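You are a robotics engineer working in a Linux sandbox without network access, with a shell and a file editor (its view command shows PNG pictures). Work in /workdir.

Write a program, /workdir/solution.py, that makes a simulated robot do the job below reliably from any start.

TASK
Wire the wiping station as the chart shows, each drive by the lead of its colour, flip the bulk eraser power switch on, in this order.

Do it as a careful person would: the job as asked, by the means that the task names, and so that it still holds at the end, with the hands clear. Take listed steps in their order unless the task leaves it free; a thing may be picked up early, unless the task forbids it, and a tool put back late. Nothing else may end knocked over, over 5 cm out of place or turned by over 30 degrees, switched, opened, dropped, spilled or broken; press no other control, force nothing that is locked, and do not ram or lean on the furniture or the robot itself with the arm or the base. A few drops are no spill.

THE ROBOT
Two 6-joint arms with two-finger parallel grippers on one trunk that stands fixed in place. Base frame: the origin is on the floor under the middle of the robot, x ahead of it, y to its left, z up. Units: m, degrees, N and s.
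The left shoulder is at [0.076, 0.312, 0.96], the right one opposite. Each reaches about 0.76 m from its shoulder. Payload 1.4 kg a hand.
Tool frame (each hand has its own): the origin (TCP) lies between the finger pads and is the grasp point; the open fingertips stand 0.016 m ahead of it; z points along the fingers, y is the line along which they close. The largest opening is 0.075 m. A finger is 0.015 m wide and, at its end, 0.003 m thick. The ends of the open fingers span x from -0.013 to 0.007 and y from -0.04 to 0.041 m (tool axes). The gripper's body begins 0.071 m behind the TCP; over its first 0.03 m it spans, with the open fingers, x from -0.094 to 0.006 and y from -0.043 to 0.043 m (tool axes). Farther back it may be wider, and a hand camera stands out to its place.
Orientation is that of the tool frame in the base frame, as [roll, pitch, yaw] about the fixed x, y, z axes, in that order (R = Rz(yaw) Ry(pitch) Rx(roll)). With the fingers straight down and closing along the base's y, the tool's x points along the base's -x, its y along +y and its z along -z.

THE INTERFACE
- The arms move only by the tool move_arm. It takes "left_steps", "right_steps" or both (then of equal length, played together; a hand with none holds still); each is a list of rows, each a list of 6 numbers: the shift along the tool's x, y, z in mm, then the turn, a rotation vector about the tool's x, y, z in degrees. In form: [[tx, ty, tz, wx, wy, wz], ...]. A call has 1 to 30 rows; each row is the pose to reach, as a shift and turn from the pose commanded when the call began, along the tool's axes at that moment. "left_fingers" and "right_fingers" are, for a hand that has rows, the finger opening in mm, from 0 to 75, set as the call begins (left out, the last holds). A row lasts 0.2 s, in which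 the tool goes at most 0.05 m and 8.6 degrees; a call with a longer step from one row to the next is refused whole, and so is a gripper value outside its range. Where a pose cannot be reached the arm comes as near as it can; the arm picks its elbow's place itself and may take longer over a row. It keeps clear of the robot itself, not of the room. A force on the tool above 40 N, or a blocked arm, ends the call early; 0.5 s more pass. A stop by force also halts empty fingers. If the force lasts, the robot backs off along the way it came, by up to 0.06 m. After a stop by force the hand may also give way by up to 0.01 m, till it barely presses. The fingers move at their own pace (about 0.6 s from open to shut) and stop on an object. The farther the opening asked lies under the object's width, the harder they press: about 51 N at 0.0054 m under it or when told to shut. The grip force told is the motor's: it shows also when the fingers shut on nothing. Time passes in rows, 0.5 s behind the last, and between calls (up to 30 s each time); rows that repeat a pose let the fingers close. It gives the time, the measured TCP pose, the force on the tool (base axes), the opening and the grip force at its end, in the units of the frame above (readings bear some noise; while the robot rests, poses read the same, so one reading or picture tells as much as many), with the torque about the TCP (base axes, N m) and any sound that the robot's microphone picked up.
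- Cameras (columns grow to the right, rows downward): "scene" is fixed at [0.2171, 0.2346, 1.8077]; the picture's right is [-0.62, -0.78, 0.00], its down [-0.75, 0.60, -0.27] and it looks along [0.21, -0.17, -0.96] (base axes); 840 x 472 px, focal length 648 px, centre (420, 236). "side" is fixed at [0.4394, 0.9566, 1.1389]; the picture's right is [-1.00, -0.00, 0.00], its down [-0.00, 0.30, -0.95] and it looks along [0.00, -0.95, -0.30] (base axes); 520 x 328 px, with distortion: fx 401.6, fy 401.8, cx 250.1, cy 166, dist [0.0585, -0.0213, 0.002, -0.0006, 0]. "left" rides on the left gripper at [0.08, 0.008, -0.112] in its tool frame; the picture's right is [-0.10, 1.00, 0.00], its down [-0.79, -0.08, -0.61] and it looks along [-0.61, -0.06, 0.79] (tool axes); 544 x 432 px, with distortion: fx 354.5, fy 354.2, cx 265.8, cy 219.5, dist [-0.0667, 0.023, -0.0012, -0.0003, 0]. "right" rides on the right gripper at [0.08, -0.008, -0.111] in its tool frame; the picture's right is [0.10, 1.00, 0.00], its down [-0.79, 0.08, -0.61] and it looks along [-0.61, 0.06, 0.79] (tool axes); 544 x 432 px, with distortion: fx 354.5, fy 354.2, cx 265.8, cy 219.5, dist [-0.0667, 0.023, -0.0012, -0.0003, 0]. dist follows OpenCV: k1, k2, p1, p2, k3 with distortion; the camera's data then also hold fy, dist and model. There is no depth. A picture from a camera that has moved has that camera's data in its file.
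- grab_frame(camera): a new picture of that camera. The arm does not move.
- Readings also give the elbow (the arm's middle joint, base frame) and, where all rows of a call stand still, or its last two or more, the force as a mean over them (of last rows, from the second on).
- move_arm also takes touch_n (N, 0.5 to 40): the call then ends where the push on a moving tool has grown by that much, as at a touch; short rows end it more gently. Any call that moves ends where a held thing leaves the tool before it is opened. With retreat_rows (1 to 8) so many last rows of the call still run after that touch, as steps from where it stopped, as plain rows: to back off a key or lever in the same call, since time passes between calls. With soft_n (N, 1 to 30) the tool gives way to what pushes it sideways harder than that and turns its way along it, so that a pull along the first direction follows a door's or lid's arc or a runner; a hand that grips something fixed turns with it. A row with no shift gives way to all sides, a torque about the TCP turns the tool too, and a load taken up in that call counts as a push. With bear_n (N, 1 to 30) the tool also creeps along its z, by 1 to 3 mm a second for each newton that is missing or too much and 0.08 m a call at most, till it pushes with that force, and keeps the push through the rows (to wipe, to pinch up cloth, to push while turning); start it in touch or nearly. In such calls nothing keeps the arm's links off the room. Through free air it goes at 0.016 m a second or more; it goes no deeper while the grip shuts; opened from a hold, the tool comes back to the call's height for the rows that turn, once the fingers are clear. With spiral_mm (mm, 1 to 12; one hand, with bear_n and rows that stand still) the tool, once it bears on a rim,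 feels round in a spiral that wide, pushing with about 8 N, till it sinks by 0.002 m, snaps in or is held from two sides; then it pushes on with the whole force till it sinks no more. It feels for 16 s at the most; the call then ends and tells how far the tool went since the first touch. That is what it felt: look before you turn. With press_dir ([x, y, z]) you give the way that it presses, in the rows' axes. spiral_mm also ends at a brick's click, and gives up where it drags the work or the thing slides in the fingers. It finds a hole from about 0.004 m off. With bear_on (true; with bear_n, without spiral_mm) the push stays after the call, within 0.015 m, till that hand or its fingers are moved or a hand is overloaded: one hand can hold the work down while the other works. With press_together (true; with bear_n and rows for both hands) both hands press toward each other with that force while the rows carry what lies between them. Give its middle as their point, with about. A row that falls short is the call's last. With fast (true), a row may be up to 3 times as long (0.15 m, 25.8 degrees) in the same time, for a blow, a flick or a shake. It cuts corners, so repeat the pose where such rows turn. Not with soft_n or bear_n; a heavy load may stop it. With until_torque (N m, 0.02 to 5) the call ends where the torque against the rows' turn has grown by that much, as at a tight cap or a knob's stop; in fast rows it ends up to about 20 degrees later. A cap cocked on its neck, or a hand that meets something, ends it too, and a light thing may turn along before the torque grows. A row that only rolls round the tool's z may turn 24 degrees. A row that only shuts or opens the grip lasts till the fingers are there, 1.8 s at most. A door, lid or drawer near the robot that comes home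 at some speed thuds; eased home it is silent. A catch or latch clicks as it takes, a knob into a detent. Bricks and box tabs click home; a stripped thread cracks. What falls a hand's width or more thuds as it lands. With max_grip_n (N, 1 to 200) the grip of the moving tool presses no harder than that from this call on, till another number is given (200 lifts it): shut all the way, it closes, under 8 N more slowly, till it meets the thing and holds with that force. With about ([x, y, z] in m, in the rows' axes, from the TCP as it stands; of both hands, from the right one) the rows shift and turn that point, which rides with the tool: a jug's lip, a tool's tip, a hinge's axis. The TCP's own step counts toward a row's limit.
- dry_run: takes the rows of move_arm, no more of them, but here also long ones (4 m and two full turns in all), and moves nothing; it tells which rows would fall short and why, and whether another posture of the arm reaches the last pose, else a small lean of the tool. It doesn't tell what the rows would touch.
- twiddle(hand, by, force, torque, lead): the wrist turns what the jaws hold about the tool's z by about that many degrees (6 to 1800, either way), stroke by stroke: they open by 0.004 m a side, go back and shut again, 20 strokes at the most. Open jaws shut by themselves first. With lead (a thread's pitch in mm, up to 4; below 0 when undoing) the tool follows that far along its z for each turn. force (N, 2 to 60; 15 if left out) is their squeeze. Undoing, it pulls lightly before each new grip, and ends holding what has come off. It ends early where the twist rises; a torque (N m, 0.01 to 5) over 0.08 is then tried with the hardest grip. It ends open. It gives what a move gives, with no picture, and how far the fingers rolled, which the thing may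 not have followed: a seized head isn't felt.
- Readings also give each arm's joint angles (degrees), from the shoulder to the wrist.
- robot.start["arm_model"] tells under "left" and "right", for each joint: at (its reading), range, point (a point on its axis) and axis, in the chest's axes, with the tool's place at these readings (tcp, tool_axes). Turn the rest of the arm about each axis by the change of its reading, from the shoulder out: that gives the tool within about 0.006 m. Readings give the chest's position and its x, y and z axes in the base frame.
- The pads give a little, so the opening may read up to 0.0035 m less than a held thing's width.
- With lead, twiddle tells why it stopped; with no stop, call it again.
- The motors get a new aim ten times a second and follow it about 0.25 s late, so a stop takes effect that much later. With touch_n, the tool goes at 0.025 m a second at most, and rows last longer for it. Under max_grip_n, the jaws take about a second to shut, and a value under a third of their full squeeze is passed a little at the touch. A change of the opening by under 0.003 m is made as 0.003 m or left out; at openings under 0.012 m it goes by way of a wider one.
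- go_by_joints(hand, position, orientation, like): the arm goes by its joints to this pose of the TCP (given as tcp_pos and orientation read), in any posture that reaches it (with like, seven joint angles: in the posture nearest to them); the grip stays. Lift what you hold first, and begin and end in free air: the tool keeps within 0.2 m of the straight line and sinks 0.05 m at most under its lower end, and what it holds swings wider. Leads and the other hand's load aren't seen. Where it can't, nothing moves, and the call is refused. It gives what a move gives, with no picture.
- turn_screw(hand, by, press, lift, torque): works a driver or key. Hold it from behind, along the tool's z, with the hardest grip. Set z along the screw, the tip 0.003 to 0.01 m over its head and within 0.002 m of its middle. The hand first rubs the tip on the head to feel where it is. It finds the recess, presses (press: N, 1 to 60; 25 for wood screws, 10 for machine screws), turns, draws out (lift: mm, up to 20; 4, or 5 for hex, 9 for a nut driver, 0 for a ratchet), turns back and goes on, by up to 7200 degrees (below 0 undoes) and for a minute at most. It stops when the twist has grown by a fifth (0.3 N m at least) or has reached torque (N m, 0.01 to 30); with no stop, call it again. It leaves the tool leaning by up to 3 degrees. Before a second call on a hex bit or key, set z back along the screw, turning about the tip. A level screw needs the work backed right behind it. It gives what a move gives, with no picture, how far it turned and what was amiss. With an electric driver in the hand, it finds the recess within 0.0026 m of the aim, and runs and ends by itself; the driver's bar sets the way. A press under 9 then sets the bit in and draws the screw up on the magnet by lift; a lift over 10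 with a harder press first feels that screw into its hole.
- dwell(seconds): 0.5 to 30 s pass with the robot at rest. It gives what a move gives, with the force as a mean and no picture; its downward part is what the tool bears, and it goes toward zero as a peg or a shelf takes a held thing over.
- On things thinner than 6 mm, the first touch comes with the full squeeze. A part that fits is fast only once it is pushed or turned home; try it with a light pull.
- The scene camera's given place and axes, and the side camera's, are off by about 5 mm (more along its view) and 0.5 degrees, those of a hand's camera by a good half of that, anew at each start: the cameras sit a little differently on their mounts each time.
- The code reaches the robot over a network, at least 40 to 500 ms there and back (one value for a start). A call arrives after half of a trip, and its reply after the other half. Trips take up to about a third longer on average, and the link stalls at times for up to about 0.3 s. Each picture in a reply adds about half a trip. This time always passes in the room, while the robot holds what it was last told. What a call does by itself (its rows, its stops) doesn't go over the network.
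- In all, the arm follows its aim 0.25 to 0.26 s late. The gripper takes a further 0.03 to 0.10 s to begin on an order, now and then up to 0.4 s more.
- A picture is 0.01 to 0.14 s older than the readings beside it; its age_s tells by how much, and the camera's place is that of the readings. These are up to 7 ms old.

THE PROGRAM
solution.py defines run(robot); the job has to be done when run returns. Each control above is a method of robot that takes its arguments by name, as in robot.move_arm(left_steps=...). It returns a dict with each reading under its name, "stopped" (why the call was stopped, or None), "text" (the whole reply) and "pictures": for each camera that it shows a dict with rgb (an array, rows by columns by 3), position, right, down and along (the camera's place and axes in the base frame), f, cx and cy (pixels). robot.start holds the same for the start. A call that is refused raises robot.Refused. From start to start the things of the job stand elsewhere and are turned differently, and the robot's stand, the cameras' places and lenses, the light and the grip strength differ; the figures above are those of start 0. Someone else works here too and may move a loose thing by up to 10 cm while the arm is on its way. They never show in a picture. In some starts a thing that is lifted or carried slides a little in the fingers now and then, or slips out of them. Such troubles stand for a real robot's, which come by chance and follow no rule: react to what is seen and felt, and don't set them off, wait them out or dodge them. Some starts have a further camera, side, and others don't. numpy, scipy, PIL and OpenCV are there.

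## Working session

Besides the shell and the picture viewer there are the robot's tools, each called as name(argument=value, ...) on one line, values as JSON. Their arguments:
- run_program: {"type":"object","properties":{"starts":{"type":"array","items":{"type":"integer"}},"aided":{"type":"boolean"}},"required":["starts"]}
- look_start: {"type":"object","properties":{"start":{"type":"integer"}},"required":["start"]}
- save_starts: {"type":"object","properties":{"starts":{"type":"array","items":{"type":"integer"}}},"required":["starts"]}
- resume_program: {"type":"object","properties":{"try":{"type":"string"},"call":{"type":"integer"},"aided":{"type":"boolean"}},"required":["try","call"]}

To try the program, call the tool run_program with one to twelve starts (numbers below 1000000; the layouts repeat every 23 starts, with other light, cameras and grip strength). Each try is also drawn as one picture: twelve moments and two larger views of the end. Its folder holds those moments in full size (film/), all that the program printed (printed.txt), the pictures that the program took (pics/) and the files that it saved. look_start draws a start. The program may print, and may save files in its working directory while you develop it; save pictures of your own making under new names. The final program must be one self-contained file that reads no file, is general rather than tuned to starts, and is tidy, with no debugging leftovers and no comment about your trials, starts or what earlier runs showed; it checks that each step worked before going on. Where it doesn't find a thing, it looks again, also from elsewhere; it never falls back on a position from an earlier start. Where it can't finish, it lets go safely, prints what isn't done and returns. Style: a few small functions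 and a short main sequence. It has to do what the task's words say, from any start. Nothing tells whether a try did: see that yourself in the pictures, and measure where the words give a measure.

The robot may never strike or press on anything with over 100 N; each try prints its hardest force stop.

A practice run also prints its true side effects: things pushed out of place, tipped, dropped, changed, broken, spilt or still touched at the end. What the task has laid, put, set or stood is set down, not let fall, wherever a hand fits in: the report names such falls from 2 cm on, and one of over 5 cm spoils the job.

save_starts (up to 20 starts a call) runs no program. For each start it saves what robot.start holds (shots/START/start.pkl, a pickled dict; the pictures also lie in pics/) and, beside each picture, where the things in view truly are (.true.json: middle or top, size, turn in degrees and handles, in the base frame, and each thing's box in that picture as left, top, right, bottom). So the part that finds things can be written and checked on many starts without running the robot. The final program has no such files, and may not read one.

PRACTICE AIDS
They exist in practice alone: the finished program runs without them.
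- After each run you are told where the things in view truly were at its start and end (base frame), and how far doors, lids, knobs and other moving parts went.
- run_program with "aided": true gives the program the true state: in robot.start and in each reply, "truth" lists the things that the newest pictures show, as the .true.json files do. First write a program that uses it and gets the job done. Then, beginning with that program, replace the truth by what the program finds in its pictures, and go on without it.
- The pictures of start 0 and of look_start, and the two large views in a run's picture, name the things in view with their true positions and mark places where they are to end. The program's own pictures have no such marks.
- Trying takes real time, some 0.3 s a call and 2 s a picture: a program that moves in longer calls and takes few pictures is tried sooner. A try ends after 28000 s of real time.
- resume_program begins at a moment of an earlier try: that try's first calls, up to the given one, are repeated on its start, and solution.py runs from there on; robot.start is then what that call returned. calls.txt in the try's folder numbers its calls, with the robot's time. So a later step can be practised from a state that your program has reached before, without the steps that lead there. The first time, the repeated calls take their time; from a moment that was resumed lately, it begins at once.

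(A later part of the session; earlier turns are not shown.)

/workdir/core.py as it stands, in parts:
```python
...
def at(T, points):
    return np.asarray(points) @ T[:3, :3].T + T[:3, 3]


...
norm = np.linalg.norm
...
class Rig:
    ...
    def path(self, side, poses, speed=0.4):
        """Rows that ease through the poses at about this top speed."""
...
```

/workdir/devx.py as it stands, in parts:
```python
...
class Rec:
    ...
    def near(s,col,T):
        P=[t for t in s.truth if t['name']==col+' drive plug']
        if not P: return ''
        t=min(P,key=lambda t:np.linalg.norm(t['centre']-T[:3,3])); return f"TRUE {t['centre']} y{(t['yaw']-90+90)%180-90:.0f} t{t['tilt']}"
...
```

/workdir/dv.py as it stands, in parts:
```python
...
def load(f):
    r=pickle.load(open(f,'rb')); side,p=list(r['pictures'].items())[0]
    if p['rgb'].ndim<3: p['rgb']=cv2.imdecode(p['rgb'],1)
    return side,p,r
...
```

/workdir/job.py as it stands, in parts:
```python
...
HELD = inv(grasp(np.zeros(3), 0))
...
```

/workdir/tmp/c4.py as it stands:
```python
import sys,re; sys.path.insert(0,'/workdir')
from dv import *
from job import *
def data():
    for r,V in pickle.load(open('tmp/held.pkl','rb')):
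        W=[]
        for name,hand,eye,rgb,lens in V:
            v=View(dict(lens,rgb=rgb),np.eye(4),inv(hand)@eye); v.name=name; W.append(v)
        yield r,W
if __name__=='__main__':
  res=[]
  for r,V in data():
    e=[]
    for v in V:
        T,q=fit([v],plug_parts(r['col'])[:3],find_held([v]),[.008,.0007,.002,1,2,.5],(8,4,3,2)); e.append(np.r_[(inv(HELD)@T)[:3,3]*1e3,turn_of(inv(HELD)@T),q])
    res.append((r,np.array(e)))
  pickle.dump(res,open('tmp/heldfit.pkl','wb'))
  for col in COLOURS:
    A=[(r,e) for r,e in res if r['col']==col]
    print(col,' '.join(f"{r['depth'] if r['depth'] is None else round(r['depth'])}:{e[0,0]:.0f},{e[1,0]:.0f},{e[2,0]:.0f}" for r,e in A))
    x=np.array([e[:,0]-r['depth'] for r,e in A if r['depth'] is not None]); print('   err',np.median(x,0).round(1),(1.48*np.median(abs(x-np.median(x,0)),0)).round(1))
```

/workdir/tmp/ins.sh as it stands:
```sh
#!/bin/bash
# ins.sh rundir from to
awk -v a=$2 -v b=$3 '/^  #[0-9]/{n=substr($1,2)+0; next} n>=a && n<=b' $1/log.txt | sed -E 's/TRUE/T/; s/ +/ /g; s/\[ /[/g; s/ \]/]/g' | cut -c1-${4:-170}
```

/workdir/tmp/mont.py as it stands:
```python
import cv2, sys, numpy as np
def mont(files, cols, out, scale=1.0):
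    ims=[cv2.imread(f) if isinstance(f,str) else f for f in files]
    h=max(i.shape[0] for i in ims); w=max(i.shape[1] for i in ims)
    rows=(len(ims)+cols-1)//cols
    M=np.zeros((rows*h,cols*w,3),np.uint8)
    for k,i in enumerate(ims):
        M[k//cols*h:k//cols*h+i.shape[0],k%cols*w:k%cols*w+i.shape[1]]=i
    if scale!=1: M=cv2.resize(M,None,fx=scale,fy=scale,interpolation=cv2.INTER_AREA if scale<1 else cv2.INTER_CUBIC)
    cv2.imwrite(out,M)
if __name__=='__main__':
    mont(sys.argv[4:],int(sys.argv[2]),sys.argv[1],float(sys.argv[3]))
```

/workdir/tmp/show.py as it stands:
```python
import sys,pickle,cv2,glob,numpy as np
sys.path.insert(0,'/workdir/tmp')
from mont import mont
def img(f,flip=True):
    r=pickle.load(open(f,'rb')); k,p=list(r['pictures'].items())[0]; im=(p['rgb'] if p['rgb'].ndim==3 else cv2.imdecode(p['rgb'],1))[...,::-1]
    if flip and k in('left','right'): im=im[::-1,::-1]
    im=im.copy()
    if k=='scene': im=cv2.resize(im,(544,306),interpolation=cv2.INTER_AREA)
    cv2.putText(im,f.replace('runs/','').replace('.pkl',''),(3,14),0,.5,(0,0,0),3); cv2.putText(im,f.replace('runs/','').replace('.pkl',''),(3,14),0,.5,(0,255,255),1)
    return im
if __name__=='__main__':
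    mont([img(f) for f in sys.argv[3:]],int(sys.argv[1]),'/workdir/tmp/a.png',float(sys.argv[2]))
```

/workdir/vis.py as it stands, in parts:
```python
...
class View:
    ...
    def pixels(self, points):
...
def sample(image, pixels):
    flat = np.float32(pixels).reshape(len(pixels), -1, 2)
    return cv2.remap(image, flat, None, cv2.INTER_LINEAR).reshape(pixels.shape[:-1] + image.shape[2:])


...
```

```bash
cd /workdir; cat > tmp/c5.py <<'E'
import sys,re; sys.path.insert(0,'/workdir'); sys.path.insert(0,'/workdir/tmp')
from c4 import *
# x, y0, z0, y1, z1, weight
L=np.array([[-2.4,-4.5,-21.5,4.5,-21.5,1],[-4,-4.5,-12.6,4.5,-12.6,1],[-3.3,-6.5,11.9,-4.5,11.9,.5],[-3.3,4.5,11.9,6.5,11.9,.5],
 [-2.3,-6,-20,-6,-14,1],[-2.3,6,-20,6,-14,1],[-3.3,-8.5,-10,-8.5,10,1],[-3.3,8.5,-10,8.5,10,1],[0,-3.6,13,-2.7,20.5,.5],[0,3.6,13,2.7,20.5,.5]])
P=np.linspace(L[:,[0,1,2]],L[:,[0,3,4]],7,axis=1)/1000
def table(v,shifts,blur=.8,noise=1.):
    rgb=cv2.GaussianBlur(np.sqrt(v.rgb),(0,0),blur)
    gx,gy=cv2.Sobel(rgb,5,1,0),cv2.Sobel(rgb,5,0,1)
    uv=v.pixels(at(v.hand@HELD,shifts[:,None,None]+P)); d=uv[0,:,-1]-uv[0,:,0]; d/=norm(d,axis=1)[:,None]
    g=sample(gx,uv).mean(2)*d[:,1:]-sample(gy,uv).mean(2)*d[:,:1]
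    return norm(g,axis=2)
if __name__=='__main__':
  S=np.moveaxis(np.mgrid[-.02:.0141:.001,-.0006:.0007:.0006,-.014:.011:.0003],0,-1).reshape(-1,3)
  out=[]
  for r,V in data():
    out.append((r,np.float16([table(v,S) for v in V])))
  pickle.dump((S,out),open('tmp/heldtab.pkl','wb'))
E
time python3 tmp/c5.py; cat > tmp/c6.py <<'E'
import sys,re; sys.path.insert(0,'/workdir'); sys.path.insert(0,'/workdir/tmp')
from c5 import *
S,out=pickle.load(open('tmp/heldtab.pkl','rb')); ref={(r['d'],r['n']):e for r,e in pickle.load(open('tmp/heldfit.pkl','rb'))}
for name,f in (('log1',lambda t:np.log(t+1)),('log.3',lambda t:np.log(t+.3)),('log3',lambda t:np.log(t+3)),('sqrt',np.sqrt)):
    E=[];bad=[]
    for r,t in out:
        s=f(np.float32(t))@L[:,5]; e=np.array([S[x.argmax()] for x in (s[0],s[1],s[2],s.sum(0))])*1e3
        d=r['depth'] if r['depth'] is not None and r['n']!='196' else np.median(ref[r['d'],r['n']][:,0])+1 if r['col']!='white' else e[3,0]
        E.append(np.r_[e[:,0]-d,e[:3,2]-e[3,2],r['col']=='white'])
        if abs(E[-1][[0,3]]).max()>4.5 or abs(E[-1][4])>1.5: bad.append(f"{r['d'][14:]}/{r['n']}{r['col'][0]}{E[-1][[0,3,4]].round()}")
    E=np.array(E); print(name,np.median(E,0).round(1),E.std(0).round(1),'white',np.median(E[E[:,-1]>0],0).round(1)[:4],E[E[:,-1]>0].std(0).round(1)[:4],*bad)
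E
python3 tmp/c6.py
```

```text
log1 [-0.5 -0.4 -0.4 -0.4  0.   0.   0.   0. ] [1.9 1.8 1.9 1.6 0.2 0.2 0.2 0.4] white [-1.4 -1.2 -1.2 -1.4] [2.5 2.  2.7 1.6] 1/060w[-11.  -6.   0.] 10/196r[-12. -12.  -0.] 2/045y[-5. -4.  0.] 2/268w[-5. -5. -1.]
log.3 [-0.5 -0.4 -0.4 -0.4  0.   0.   0.   0. ] [2.  1.8 1.9 1.6 0.2 0.2 0.2 0.4] white [-1.6 -1.2 -1.2 -1.6] [2.5 2.  2.7 1.6] 1/060w[-11.  -6.   0.] 10/196r[-12. -12.  -0.] 2/045y[-5. -4.  0.] 2/268w[-6. -5. -1.]
log3 [-0.6 -0.4 -0.4 -0.4  0.   0.   0.   0. ] [1.7 1.7 2.  1.6 0.2 0.2 0.2 0.4] white [-1.4 -1.3 -1.2 -1.4] [1.9 2.  3.2 1.5] 1/060w[-6. -6. -0.] 10/196r[-12. -12.  -0.] 2/045y[-5. -4.  0.] 2/268w[-5. -5. -1.]
sqrt [-0.8 -0.5 -0.5 -0.5  0.   0.   0.   0. ] [1.7 1.7 2.8 1.5 0.2 0.2 0.3 0.4] white [-1.4 -1.6 -1.5 -1.6] [1.9 1.6 3.4 1.5] 1/060w[-6. -6. -0.] 10/196r[-12. -12.   0.] 2/268w[-5. -5. -1.]
real	0m36.551s
user	0m33.865s
sys	0m5.073s
```

```bash
cd /workdir; f(){ tmp/ins.sh runs/025_start$1 $2 $3 260 | sed -E 's/q [0-9.]+ \[[^]]*\] \[[^]]*\]//'; echo; }; f 2 286 308; f 4 260 282; f 15 90 107; f 4 388 402; f 10 128 146; grep -E '^  #(29[0-9]|30[0-7]) ' runs/025_start2/log.txt | cut -c1-130
```

```text
 white hub 287_rgauge  n2 [-0.9 0.2 -0.8] miss [-1.7 -4.2 17.1] [-0.3 0. -1.9] T [0.479, -0.042, 0.805] y1 t4
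 held -2.4999999999999996 0.0162
 white hub 289_rland  n2 [-1.7 1.8 -0.8] miss [11.4 -2.4 -0.3] [-0.2 0.3 -0.] T [0.49, -0.038, 0.79] y2 t5
 shift [-1.5 0. 0.2] level -0.2
 white hub 291_rland  n2 [0.2 1.1 -1.5] miss [4.8 -1.1 0.3] [-0.3 -0. 0.3] T [0.486, -0.037, 0.79] y2 t5
 white hub 293_rdraw_back  n0 [0. 0. 0.] miss [-2.2 -0.5 -4.5] [0.3 -1. -0.3] T [0.478, -0.038, 0.787] y1 t5
SEAT 18 
 white hub 295_rseat  n0 [0. 0. 0.] miss [-3.5 0. -4.3] [0.1 -1.9 -0.1] T [0.477, -0.038, 0.787] y2 t4
SEAT 22 
 white hub 297_rseat  n0 [0. 0. 0.] miss [-2.3 -0.1 -4.7] [0.6 -1.4 0.2] T [0.478, -0.038, 0.787] y2 t4
SEAT 25 
 white hub 299_rseat  n0 [0. 0. 0.] miss [-3.5 0.2 -4.9] [0.5 -1.5 0.] T [0.478, -0.038, 0.787] y2 t4
HIGHER [0.0007 0.0005 0.0081]
SEAT 27 
 white hub 304_rseat  n0 [-0.1 0.7 -0.] miss [-3.2 -1.5 -6.6] [0.7 -1.3 0.1] T [0.477, -0.038, 0.785] y1 t3
EVENT 305 seat stopped in row 8 (right hand): the force on the tool passed its limit at 40 N (the readings are from after the stop); the commanded pose is now the measured one snap
SEAT 28 snap
CHECK done 309 677.3

 white hub 261_rgauge  n2 [-0.1 0.2 0.1] miss [1.3 -6. 19.3] [-0.3 0.5 -0.7] T [0.475, -0.046, 0.805] y-2 t5
 held -4.3 0.0161
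 white hub 263_rland  n2 [-0. 0.5 0.6] miss [6.7 -1.4 -0.3] [-0.3 0.6 0.] T [0.481, -0.042, 0.79] y-1 t5
 shift [-0.8 -0. 0.1] level -0.2
 white hub 265_rland  n3 [0.2 0.2 0.7] miss [5.8 1.4 0.] [-0.5 0.7 0.2] T [0.481, -0.039, 0.79] y-1 t5
 white hub 267_rland  n2 [-0. 0.4 0.8] miss [7.1 -0.6 -0.1] [-0.5 0.6 0.3] T [0.482, -0.041, 0.79] y-1 t5
 white hub 269_rdraw_back  n2 [-0.8 0.8 0.5] miss [-1.9 -1.3 -2.3] [0.3 0.3 -0.3] T [0.472, -0.041, 0.787] y-2 t5
SEAT 18 
 white hub 271_rseat  n0 [0. 0. 0.] miss [-2.1 -0.1 -4.3] [0.6 -2.4 -0.4] T [0.472, -0.041, 0.787] y-2 t4
SEAT 22 
 white hub 273_rseat  n2 [-0.3 0.9 -0.9] miss [-1.9 -1.3 -2.2] [-0.2 -1.4 0.] T [0.472, -0.041, 0.787] y-2 t4
SEAT 25 
 white hub 275_rseat  n0 [0. 0. 0.] miss [-2.5 0. -6.2] [1.4 -2. -0.7] T [0.471, -0.041, 0.785] y-3 t4
SEAT 27 
 white hub 277_rseat  n2 [-0.1 1.2 -0.7] miss [-2.4 -1.3 -4.5] [0.9 -0.7 -0.6] T [0.472, -0.041, 0.784] y-3 t5
SEAT 28 
 white hub 279_rseat  n2 [-0.8 0.9 -0.6] miss [-2. -1. -6.2] [0.9 -1.3 -0.8] T [0.471, -0.041, 0.783] y-3 t4
PULL 7 [-0.0075 -0.0051 0.0014] 
PULL 11 [-0.006 -0.0035 0.0004] 

 white hub 091_rland  n2 [0.8 0.8 0.1] miss [10.1 -2. 0.3] [0.1 -0.4 0.] T [0.481, -0.046, 0.79] y5 t4
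 shift [2.7 0. -0.4] level -0.1
 white hub 093_rland  n3 [0.7 0.7 0.] miss [6.8 0.8 0.] [0.3 -0.4 0.1] T [0.475, -0.044, 0.79] y5 t4
 white hub 095_rdraw_back  n2 [-1.3 1.2 -0.4] miss [0.2 -0.9 -2.3] [0.6 -1. -1.] T [0.467, -0.046, 0.787] y4 t4
SEAT 18 
 white hub 097_rseat  n1 [-0.3 1.3 -0.7] miss [-0.8 -1.2 -3.8] [0.2 -1.5 -0.3] T [0.467, -0.046, 0.785] y4 t3
SEAT 22 
 white hub 099_rseat  n2 [-0.5 1.4 -0.3] miss [-0.5 -1.2 -4.2] [0.3 -0.9 -0.3] T [0.467, -0.046, 0.785] y4 t4
SEAT 25 
 white hub 101_rseat  n2 [-1.2 1.1 -0.] miss [-0.2 -1.2 -4.7] [-0.5 -0.6 -0.3] T [0.467, -0.046, 0.785] y4 t4
SEAT 27 
 white hub 103_rseat  n2 [-0.3 1.4 -0.3] miss [-0.7 -1.1 -4.9] [1. -1.5 -0.2] T [0.467, -0.046, 0.784] y4 t3
SEAT 28 
 white hub 105_rseat  n2 [-0.4 1.3 -0.] miss [-0.8 -1.1 -5.3] [1. -1. -0.4] T [0.467, -0.046, 0.784] y4 t4
PULL 7 [-0.0052 -0.0029 0.0016] 
PULL 11 [-0.0053 -0.0029 0.0003] 

 blue hub 389_lgauge  n3 [-0.8 -0. 0.2] miss [-0.8 2. 15.5] [0.3 0.6 1.1] T [0.461, 0.103, 0.801] y-3 t1
 held -5.100000000000002 0.0161
 blue hub 391_lland  n3 [-0.3 0. -0.3] miss [8.9 0.7 -0.7] [0. 0. 0.3] T [0.47, 0.102, 0.79] y-4 t1
 shift [-4. -0. 0.5] level -0.2
 blue hub 393_ldraw_back  n2 [-5.3 0.6 -0.1] miss [-0.8 1.1 -2.7] [0.3 0.4 0.1] T [0.459, 0.103, 0.787] y-4 t0
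SEAT 18 
 blue hub 395_lseat  n1 [-3.1 0.1 -0.4] miss [-3.2 1.5 -3.5] [-0.7 -1.7 0.8] T [0.458, 0.103, 0.786] y-3 t2
SEAT 22 
 blue hub 397_lseat  n0 [0. 0. 0.] miss [-6.4 1.1 -5.4] [-1.3 -1.7 1.2] T [0.458, 0.103, 0.785] y-3 t3
SEAT 25 snap
CHECK done 401 753.3

 yellow hub 129_rgauge  n3 [-0.2 -0. -0.2] miss [18.8 -18. 19.7] [0.4 -1.8 -4.3] T [0.477, 0.165, 0.806] y-3 t1
 held -3.9000000000000017 0.0162
 yellow hub 131_rland  n2 [0.3 0. -0.] miss [16.9 -11.3 -0.4] [-0.3 -1.2 -2.9] T [0.475, 0.172, 0.79] y-2 t1
 shift [-1.7 0.1 0.2] level -0.2
 yellow hub 133_rland  n2 [-0.9 -0.2 0.1] miss [9. 0.2 -0.] [-0.6 -1.9 -2.9] T [0.468, 0.183, 0.79] y-2 t1
 yellow hub 135_rdraw_back  n2 [-1.2 -0.2 -0.7] miss [5.2 0.2 -1.9] [0.8 -2.8 -4.2] T [0.464, 0.182, 0.787] y-3 t1
SEAT 18 
 yellow hub 137_rseat  n2 [-0.9 1.1 -0.7] miss [6.2 -0.3 -2.8] [1.5 -1.6 -2.2] T [0.464, 0.182, 0.787] y-1 t2
SEAT 22 
 yellow hub 139_rseat  n0 [0. 0. 0.] miss [5.2 -0. -7.7] [1.5 -1. -1.2] T [0.464, 0.182, 0.783] y0 t2
EVENT 140 seat stopped in row 5 (right hand): the arm was blocked; the commanded pose is now the measured one None
SEAT 25 
 yellow hub 142_rseat  n0 [0. 0. 0.] miss [5.4 -0.2 -8.7] [1.3 -0.6 -1.1] T [0.464, 0.182, 0.782] y0 t3
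EVENT 143 seat stopped in row 5 (right hand): the arm was blocked; the commanded pose is now the measured one snap
SEAT 27 snap
CHECK done 147 287.4

  #290 move t=645.9 (3801s) r:[0.4766, -0.0344, 0.7963] w=0.0159 F=[-1.7, -2.1, 6.8] land  
  #292 move t=650.5 (3842s) r:[0.4692, -0.0368, 0.7936] w=0.0159 F=[-4.7, -1.7, 5.8] draw_back  
  #294 move t=653.9 (3868s) r:[0.4694, -0.0371, 0.7948] w=0.0159 F=[-2.3, -0.8, 0.1] seat  
  #296 move t=657.2 (3895s) r:[0.4698, -0.0374, 0.795] w=0.0159 F=[-4.0, -1.7, 1.1] seat  
  #298 move t=660.5 (3920s) r:[0.4698, -0.0375, 0.795] w=0.0159 F=[-3.8, -1.2, 1.5] seat  
  #300 move t=662.5 (3930s) r:[0.4697, -0.0378, 0.7946] w=0.0261 F=[0.3, 1.9, -1.3] grip_higher  
  #301 move t=665.7 (3940s) r:[0.4705, -0.037, 0.8031] w=0.0261 F=[0.9, 0.3, 0.2] grip_higher  
  #302 move t=666.8 (3946s) r:[0.4706, -0.0371, 0.8032] w=0.0162 F=[-0.4, -0.9, 0.8] grip_higher  
  #303 move t=669.6 (3966s) r:[0.4698, -0.0373, 0.8001] w=0.0162 F=[-3.7, -1.3, 3.2] seat  
  #305 move t=672.5 (3989s) r:[0.4671, -0.0357, 0.7953] w=0.0162 F=[-0.7, -1.6, 1.1] seat stopped in row 8 (right hand): the force
  #306 go_b t=673.5 (3995s) r:[0.4682, -0.0358, 0.7968] w=0.0162 F=[0.0, -0.1, 0.8] seat  
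  #307 move t=674.5 (4000s) r:[0.4684, -0.0361, 0.7969] w=0.0322 F=[0.5, 0.3, 0.4] leave  
```

```bash
cd /workdir; python3 tmp/show.py 4 .85 runs/025_start2/p29[13]* runs/025_start2/p299* runs/025_start2/p304* runs/025_start4/p26[79]* runs/025_start4/p27[19]*  runs/025_start2/p34[248]* runs/025_start11/p249*
```

```text
(no output)
```

View /workdir/tmp/a.png

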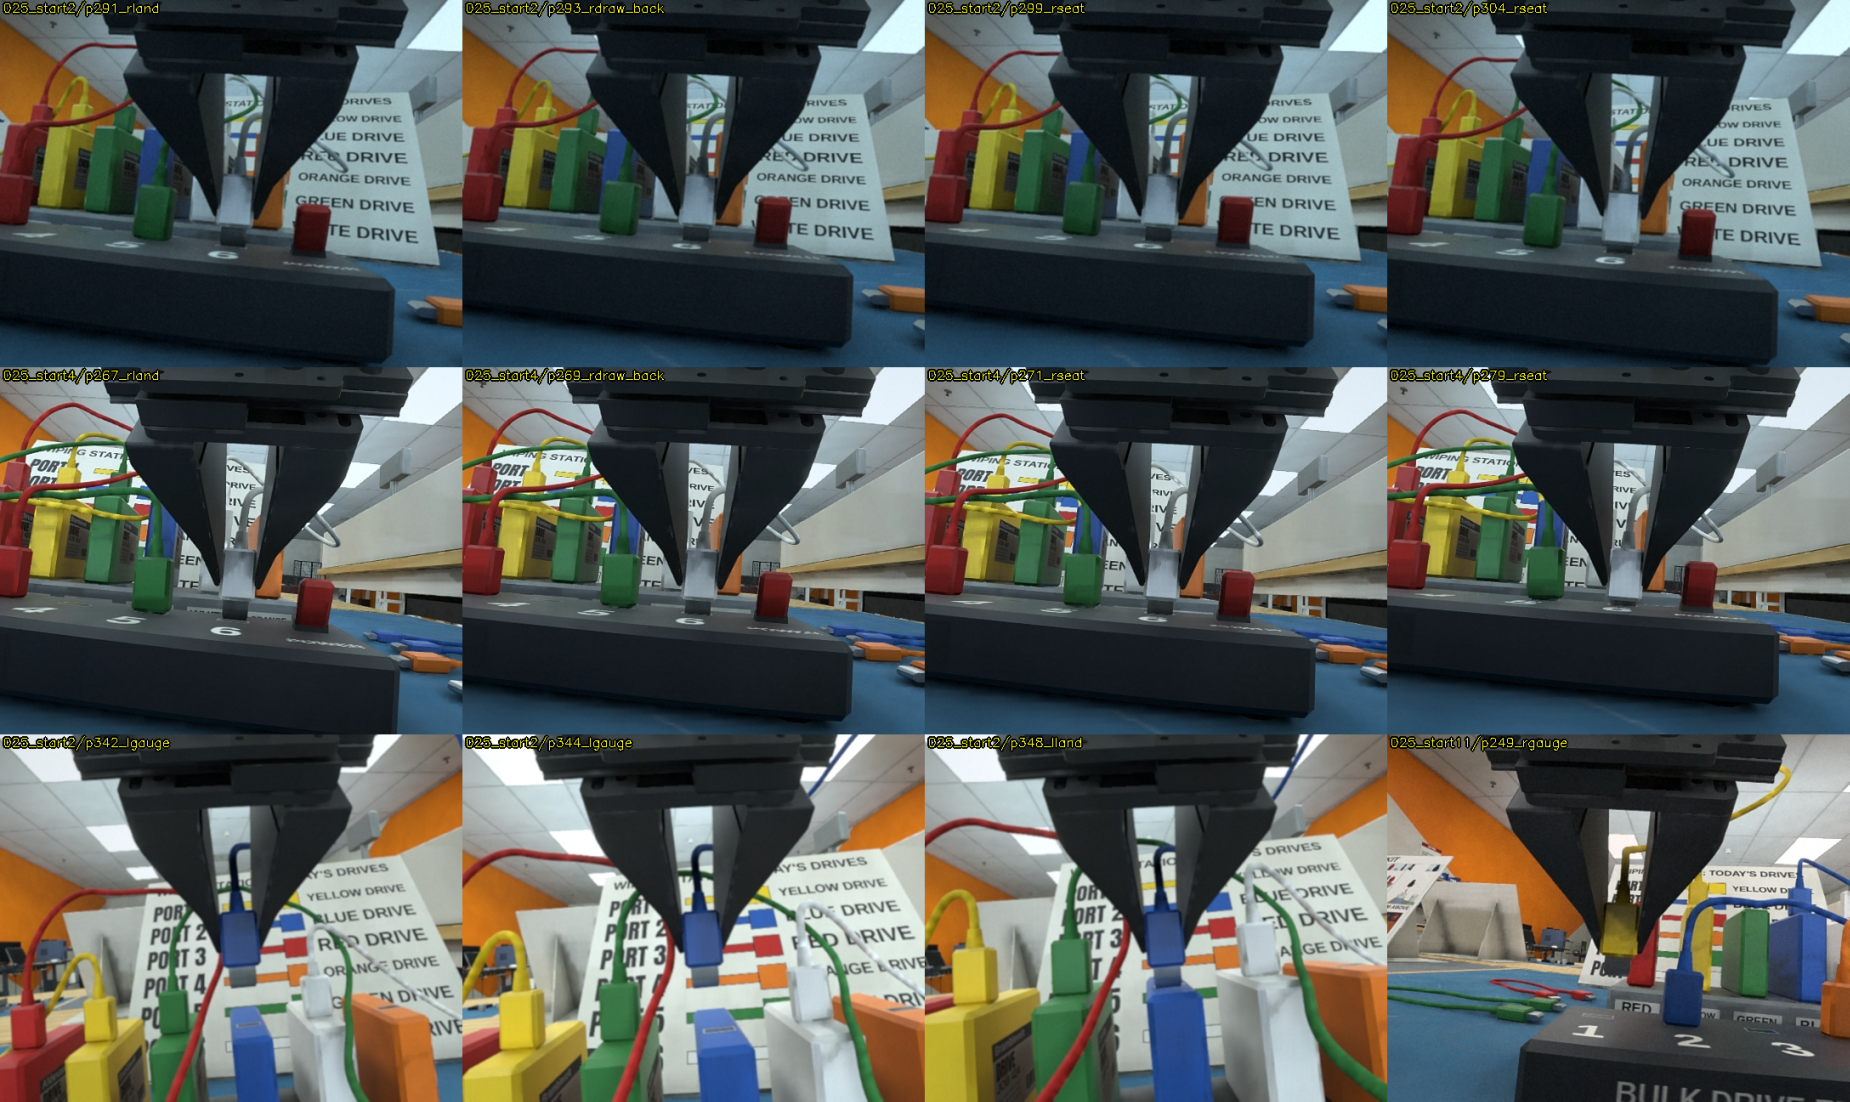

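```bash
cd /workdir; python3 - <<'E'
import pickle
r=pickle.load(open('runs/025_start2/p291_rland.pkl','rb')); t=r['truth']; t=t['things'] if isinstance(t,dict) else t
for x in t:
    if 'white' in x['name']: print(x)
E
cat > tmp/c7.py <<'E'
import sys,re; sys.path.insert(0,'/workdir'); sys.path.insert(0,'/workdir/tmp')
from dv import *
res=pickle.load(open('tmp/heldfit.pkl','rb'))
a=lambda s:np.array([float(x) for x in s.replace(',',' ').split()])
rows=[]
for r,e in res:
    if r['true'] is None: continue
    seq=[]; seats=0; n=0
    for l in open(r['d']+'/log.txt'):
        m=re.match(r'\s+(\w+) (drive|hub) (\d+)_(\w)(\w+) q.*miss \[(.*?)\] \[(.*?)\] ?(\w*) ?TRUE \[(.*?)\] y(\S+) t(\d+)',l)
        if m and m[1]==r['col'] and m[2]==r['end'] and int(m[3])>int(r['n']): seq.append((m[5],a(m[9]),int(m[11]),a(m[7]),int(m[3])))
    ent=[s for s in seq if s[0] in('land','draw_back') and s[1][2]<(.8645 if r['end']=='drive' else .7885)]
    if not ent: continue
    f=[f for f in sorted(glob.glob(r['d']+'/p*_srun.pkl')) if int(f.split('/p')[1][:3])>ent[0][4]]
    if not f: continue
    t=pickle.load(open(f[0],'rb'))['truth']; t=t['things'] if isinstance(t,dict) else t
    P=[np.array(x['centre']) for x in t if x['name']==r['col']+' drive plug']
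    if not P: continue
    p=min(P,key=lambda p:norm(p-ent[0][1])); dx=(ent[0][1]-p)*1e3
    rows.append((int(r['gt']),f"{r['d'][14:]}/{r['n']} {r['col'][:3]} {r['side']}{r['k']}{r['end'][0]} hd{r['head']:.0f} hang{r['tilt'][:2]} t{r['pretilt']} caught t{r['ttilt']} rot{r['rot']} landed t{r['gt']} ent t{ent[0][2]} dx{dx[:2].round()} vis{e[:,4].round()} dep{e[0,0]:.0f} seats{sum(s[0]=='seat' for s in seq)}"))
print(np.bincount([r[0] for r in rows]))
for g,s in sorted(rows)[::-1][:34]: print(s)
E
python3 tmp/c7.py
```

```text
{'name': 'white drive lead', 'centre': [0.573, -0.068, 0.852], 'corners': [[0.629, -0.086, 0.859], [0.58, -0.01, 0.881], [0.488, -0.037, 0.809], [0.599, -0.116, 0.827]], 'top_z': 0.9}
{'name': 'white drive plug', 'centre': [0.58, -0.01, 0.857], 'size': [0.017, 0.01, 0.043], 'yaw': -96.0, 'tilt': 1, 'foot_top_z': [0.835, 0.878]}
{'name': 'white drive plug', 'centre': [0.486, -0.037, 0.79], 'size': [0.017, 0.01, 0.043], 'yaw': -88.0, 'tilt': 5, 'foot_top_z': [0.768, 0.811]}
[13 46 21  9  2  3]
4/244 whi r2h hd17 hang[8. 6.] t10 caught t9 rot[ 0.3  0.4 -0.2] landed t5 ent t5 dx[14. 10.] vis[ 0.  0. -0.] dep-2 seats5
2/268 whi r3h hd37 hang[9. 4.] t10 caught t9 rot[ 0.2  0.7 -0. ] landed t5 ent t5 dx[1. 0.] vis[ 0. -0.  0.] dep-5 seats4
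10/055 gre l2d hd-39 hang[-8.  3.] t9 caught t9 rot[-0.   0.3 -0.2] landed t5 ent t3 dx[0. 1.] vis[1. 1. 1.] dep-0 seats0
15/070 whi r2h hd30 hang[11.  3.] t11 caught t10 rot[ 0.1  0.2 -0.2] landed t4 ent t4 dx[12.  8.] vis[0. 0. 0.] dep-1 seats5
14/239 whi r2h hd25 hang[10.  2.] t10 caught t10 rot[ 0.   0.5 -0.3] landed t4 ent t4 dx[1. 0.] vis[ 0.  0. -0.] dep2 seats0
2/339 blu r2h hd50 hang[7. 2.] t7 caught t7 rot[0.1 0.6 0.1] landed t3 ent t2 dx[0. 1.] vis[0. 1. 1.] dep2 seats1
2/329 blu l1d hd-44 hang[-3.  0.] t3 caught t3 rot[-0.5 -0.   0.4] landed t3 ent t4 dx[ 4. -1.] vis[1. 1. 1.] dep-12 seats6
2/059 yel l2d hd-27 hang[-5.  0.] t5 caught t5 rot[ 0.1  0.4 -0. ] landed t3 ent t3 dx[1. 0.] vis[0. 0. 0.] dep-4 seats0
15/050 whi l1d hd-39 hang[-4.  2.] t4 caught t5 rot[-0.2  0.2  0. ] landed t3 ent t2 dx[0. 0.] vis[1. 0. 0.] dep7 seats0
12/261 whi r2h hd21 hang[9. 2.] t10 caught t8 rot[-0.2  0.7 -0.3] landed t3 ent t2 dx[1. 0.] vis[-0.  0. -0.] dep1 seats0
11/055 whi r2h hd49 hang[9. 3.] t8 caught t9 rot[ 0.1  0.4 -0.1] landed t3 ent t3 dx[-1.  0.] vis[-0.  1.  0.] dep-6 seats0
10/196 red l2d hd-31 hang[-8. -3.] t6 caught t8 rot[-0.1  0.6 -0.1] landed t3 ent t3 dx[  76. -124.] vis[-1. -1.  0.] dep-9 seats15
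10/110 yel l2d hd-35 hang[-8.  2.] t9 caught t9 rot[ 0.   0.5 -0.2] landed t3 ent t2 dx[0. 1.] vis[1. 0. 0.] dep-0 seats1
10/045 gre r1h hd44 hang[3. 2.] t3 caught t3 rot[-0.   0.3 -0.1] landed t3 ent t2 dx[0. 0.] vis[0. 0. 1.] dep-2 seats0
7/254 yel l2d hd-41 hang[-10.   1.] t10 caught t10 rot[-0.   0.3 -0.3] landed t2 ent t1 dx[0. 1.] vis[ 0.  0. -0.] dep-0 seats0
7/244 yel r1h hd41 hang[4. 1.] t4 caught t3 rot[ 0.1  0.6 -0.1] landed t2 ent t2 dx[2. 0.] vis[ 1. -0.  0.] dep-9 seats2
7/120 blu r2h hd31 hang[ 8. -2.] t9 caught t9 rot[ 0.1  0.8 -0. ] landed t2 ent t2 dx[0. 0.] vis[1. 1. 0.] dep-6 seats1
6/128 gre l2d hd-30 hang[-9. -2.] t9 caught t9 rot[-0.   0.3  0.1] landed t2 ent t1 dx[0. 1.] vis[-0.  0. -0.] dep3 seats0
6/060 yel l2d hd-42 hang[-9. -3.] t9 caught t9 rot[-0.2  0.8 -0.2] landed t2 ent t3 dx[-1.  0.] vis[-0. -0. -0.] dep3 seats1
6/046 yel r1h hd49 hang[ 4. -2.] t4 caught t4 rot[-0.   0.7 -0.1] landed t2 ent t2 dx[1. 0.] vis[-0.  0. -0.] dep-4 seats0
5/170 blu l1d hd-49 hang[-3. -5.] t4 caught t3 rot[-0.   0.5 -0.2] landed t2 ent t2 dx[ 97. 193.] vis[-0.  0.  0.] dep-15 seats10
5/056 whi r2h hd35 hang[ 8. -2.] t9 caught t9 rot[-0.   0.5  0.1] landed t2 ent t3 dx[-1.  0.] vis[-1. -0. -0.] dep1 seats0
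4/372 blu r2d hd32 hang[11. -3.] t11 caught t11 rot[ 0.2  0.5 -0. ] landed t2 ent t2 dx[0. 0.] vis[-1. -1. -1.] dep-2 seats0
4/230 whi l1d hd-45 hang[-4.  2.] t4 caught t4 rot[-0.1  0.3 -0.2] landed t2 ent t2 dx[1. 0.] vis[-0.  0. -0.] dep-0 seats0
4/171 red l2d hd-43 hang[-10.  -3.] t10 caught t10 rot[ 0.   0.6 -0.3] landed t2 ent t3 dx[-1.  1.] vis[-1. -1. -1.] dep-2 seats0
4/055 yel l2d hd-45 hang[-10.  -3.] t10 caught t10 rot[-0.   0.4 -0.2] landed t2 ent t3 dx[0. 0.] vis[-0. -1. -0.] dep-3 seats0
3/063 whi r2h hd43 hang[ 8. -3.] t8 caught t8 rot[ 0.1  0.9 -0.2] landed t2 ent t3 dx[ 0. -1.] vis[ 1.  0. -0.] dep5 seats0
2/252 whi l2d hd-43 hang[-3.  1.] t4 caught t4 rot[-0.   0.4 -0.1] landed t2 ent t1 dx[1. 0.] vis[ 0. -1.  0.] dep-6 seats0
2/192 red l3d hd-51 hang[-7. -0.] t7 caught t7 rot[-0.   0.6 -0.2] landed t2 ent t2 dx[ 0. -1.] vis[ 1.  0. -0.] dep-6 seats1
14/229 whi l1d hd-42 hang[-4.  1.] t4 caught t4 rot[-0.2  0.6 -0.3] landed t2 ent t2 dx[0. 0.] vis[ 0. -0.  1.] dep-3 seats0
14/055 yel l2d hd-45 hang[-8. -3.] t9 caught t9 rot[-0.2  0.4 -0.4] landed t2 ent t2 dx[-1.  0.] vis[-0. -1. -1.] dep-3 seats0
12/251 whi l1d hd-45 hang[-4.  0.] t4 caught t4 rot[-0.1  0.4 -0.3] landed t2 ent t2 dx[1. 1.] vis[ 0. -0. -0.] dep-3 seats0
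12/060 yel l2d hd-34 hang[-6. -3.] t7 caught t7 rot[ 0.   0.6 -0.2] landed t2 ent t3 dx[0. 0.] vis[-1. -1. -1.] dep-2 seats0
11/390 red l2d hd-58 hang[-10.  -1.] t10 caught t10 rot[ 0.   0.5 -0.1] landed t2 ent t3 dx[0. 1.] vis[ 0. -0. -0.] dep1 seats0
```

```bash
cd /workdir && ls && wc -l core.py vis.py station.py leads.py plug.py chart.py job.py devx.py
```

```text
__pycache__
assemble.py
chart.py
core.py
dev.py
dev2.py
dev3.py
devx.py
dv.py
job.py
kin.py
leads.py
old
pics
plug.py
runs
shots
solution.py
start0
station.py
tmp
vis.py
  177 core.py
  138 vis.py
   94 station.py
  109 leads.py
   86 plug.py
   32 chart.py
  629 job.py
   46 devx.py
 1311 total
```

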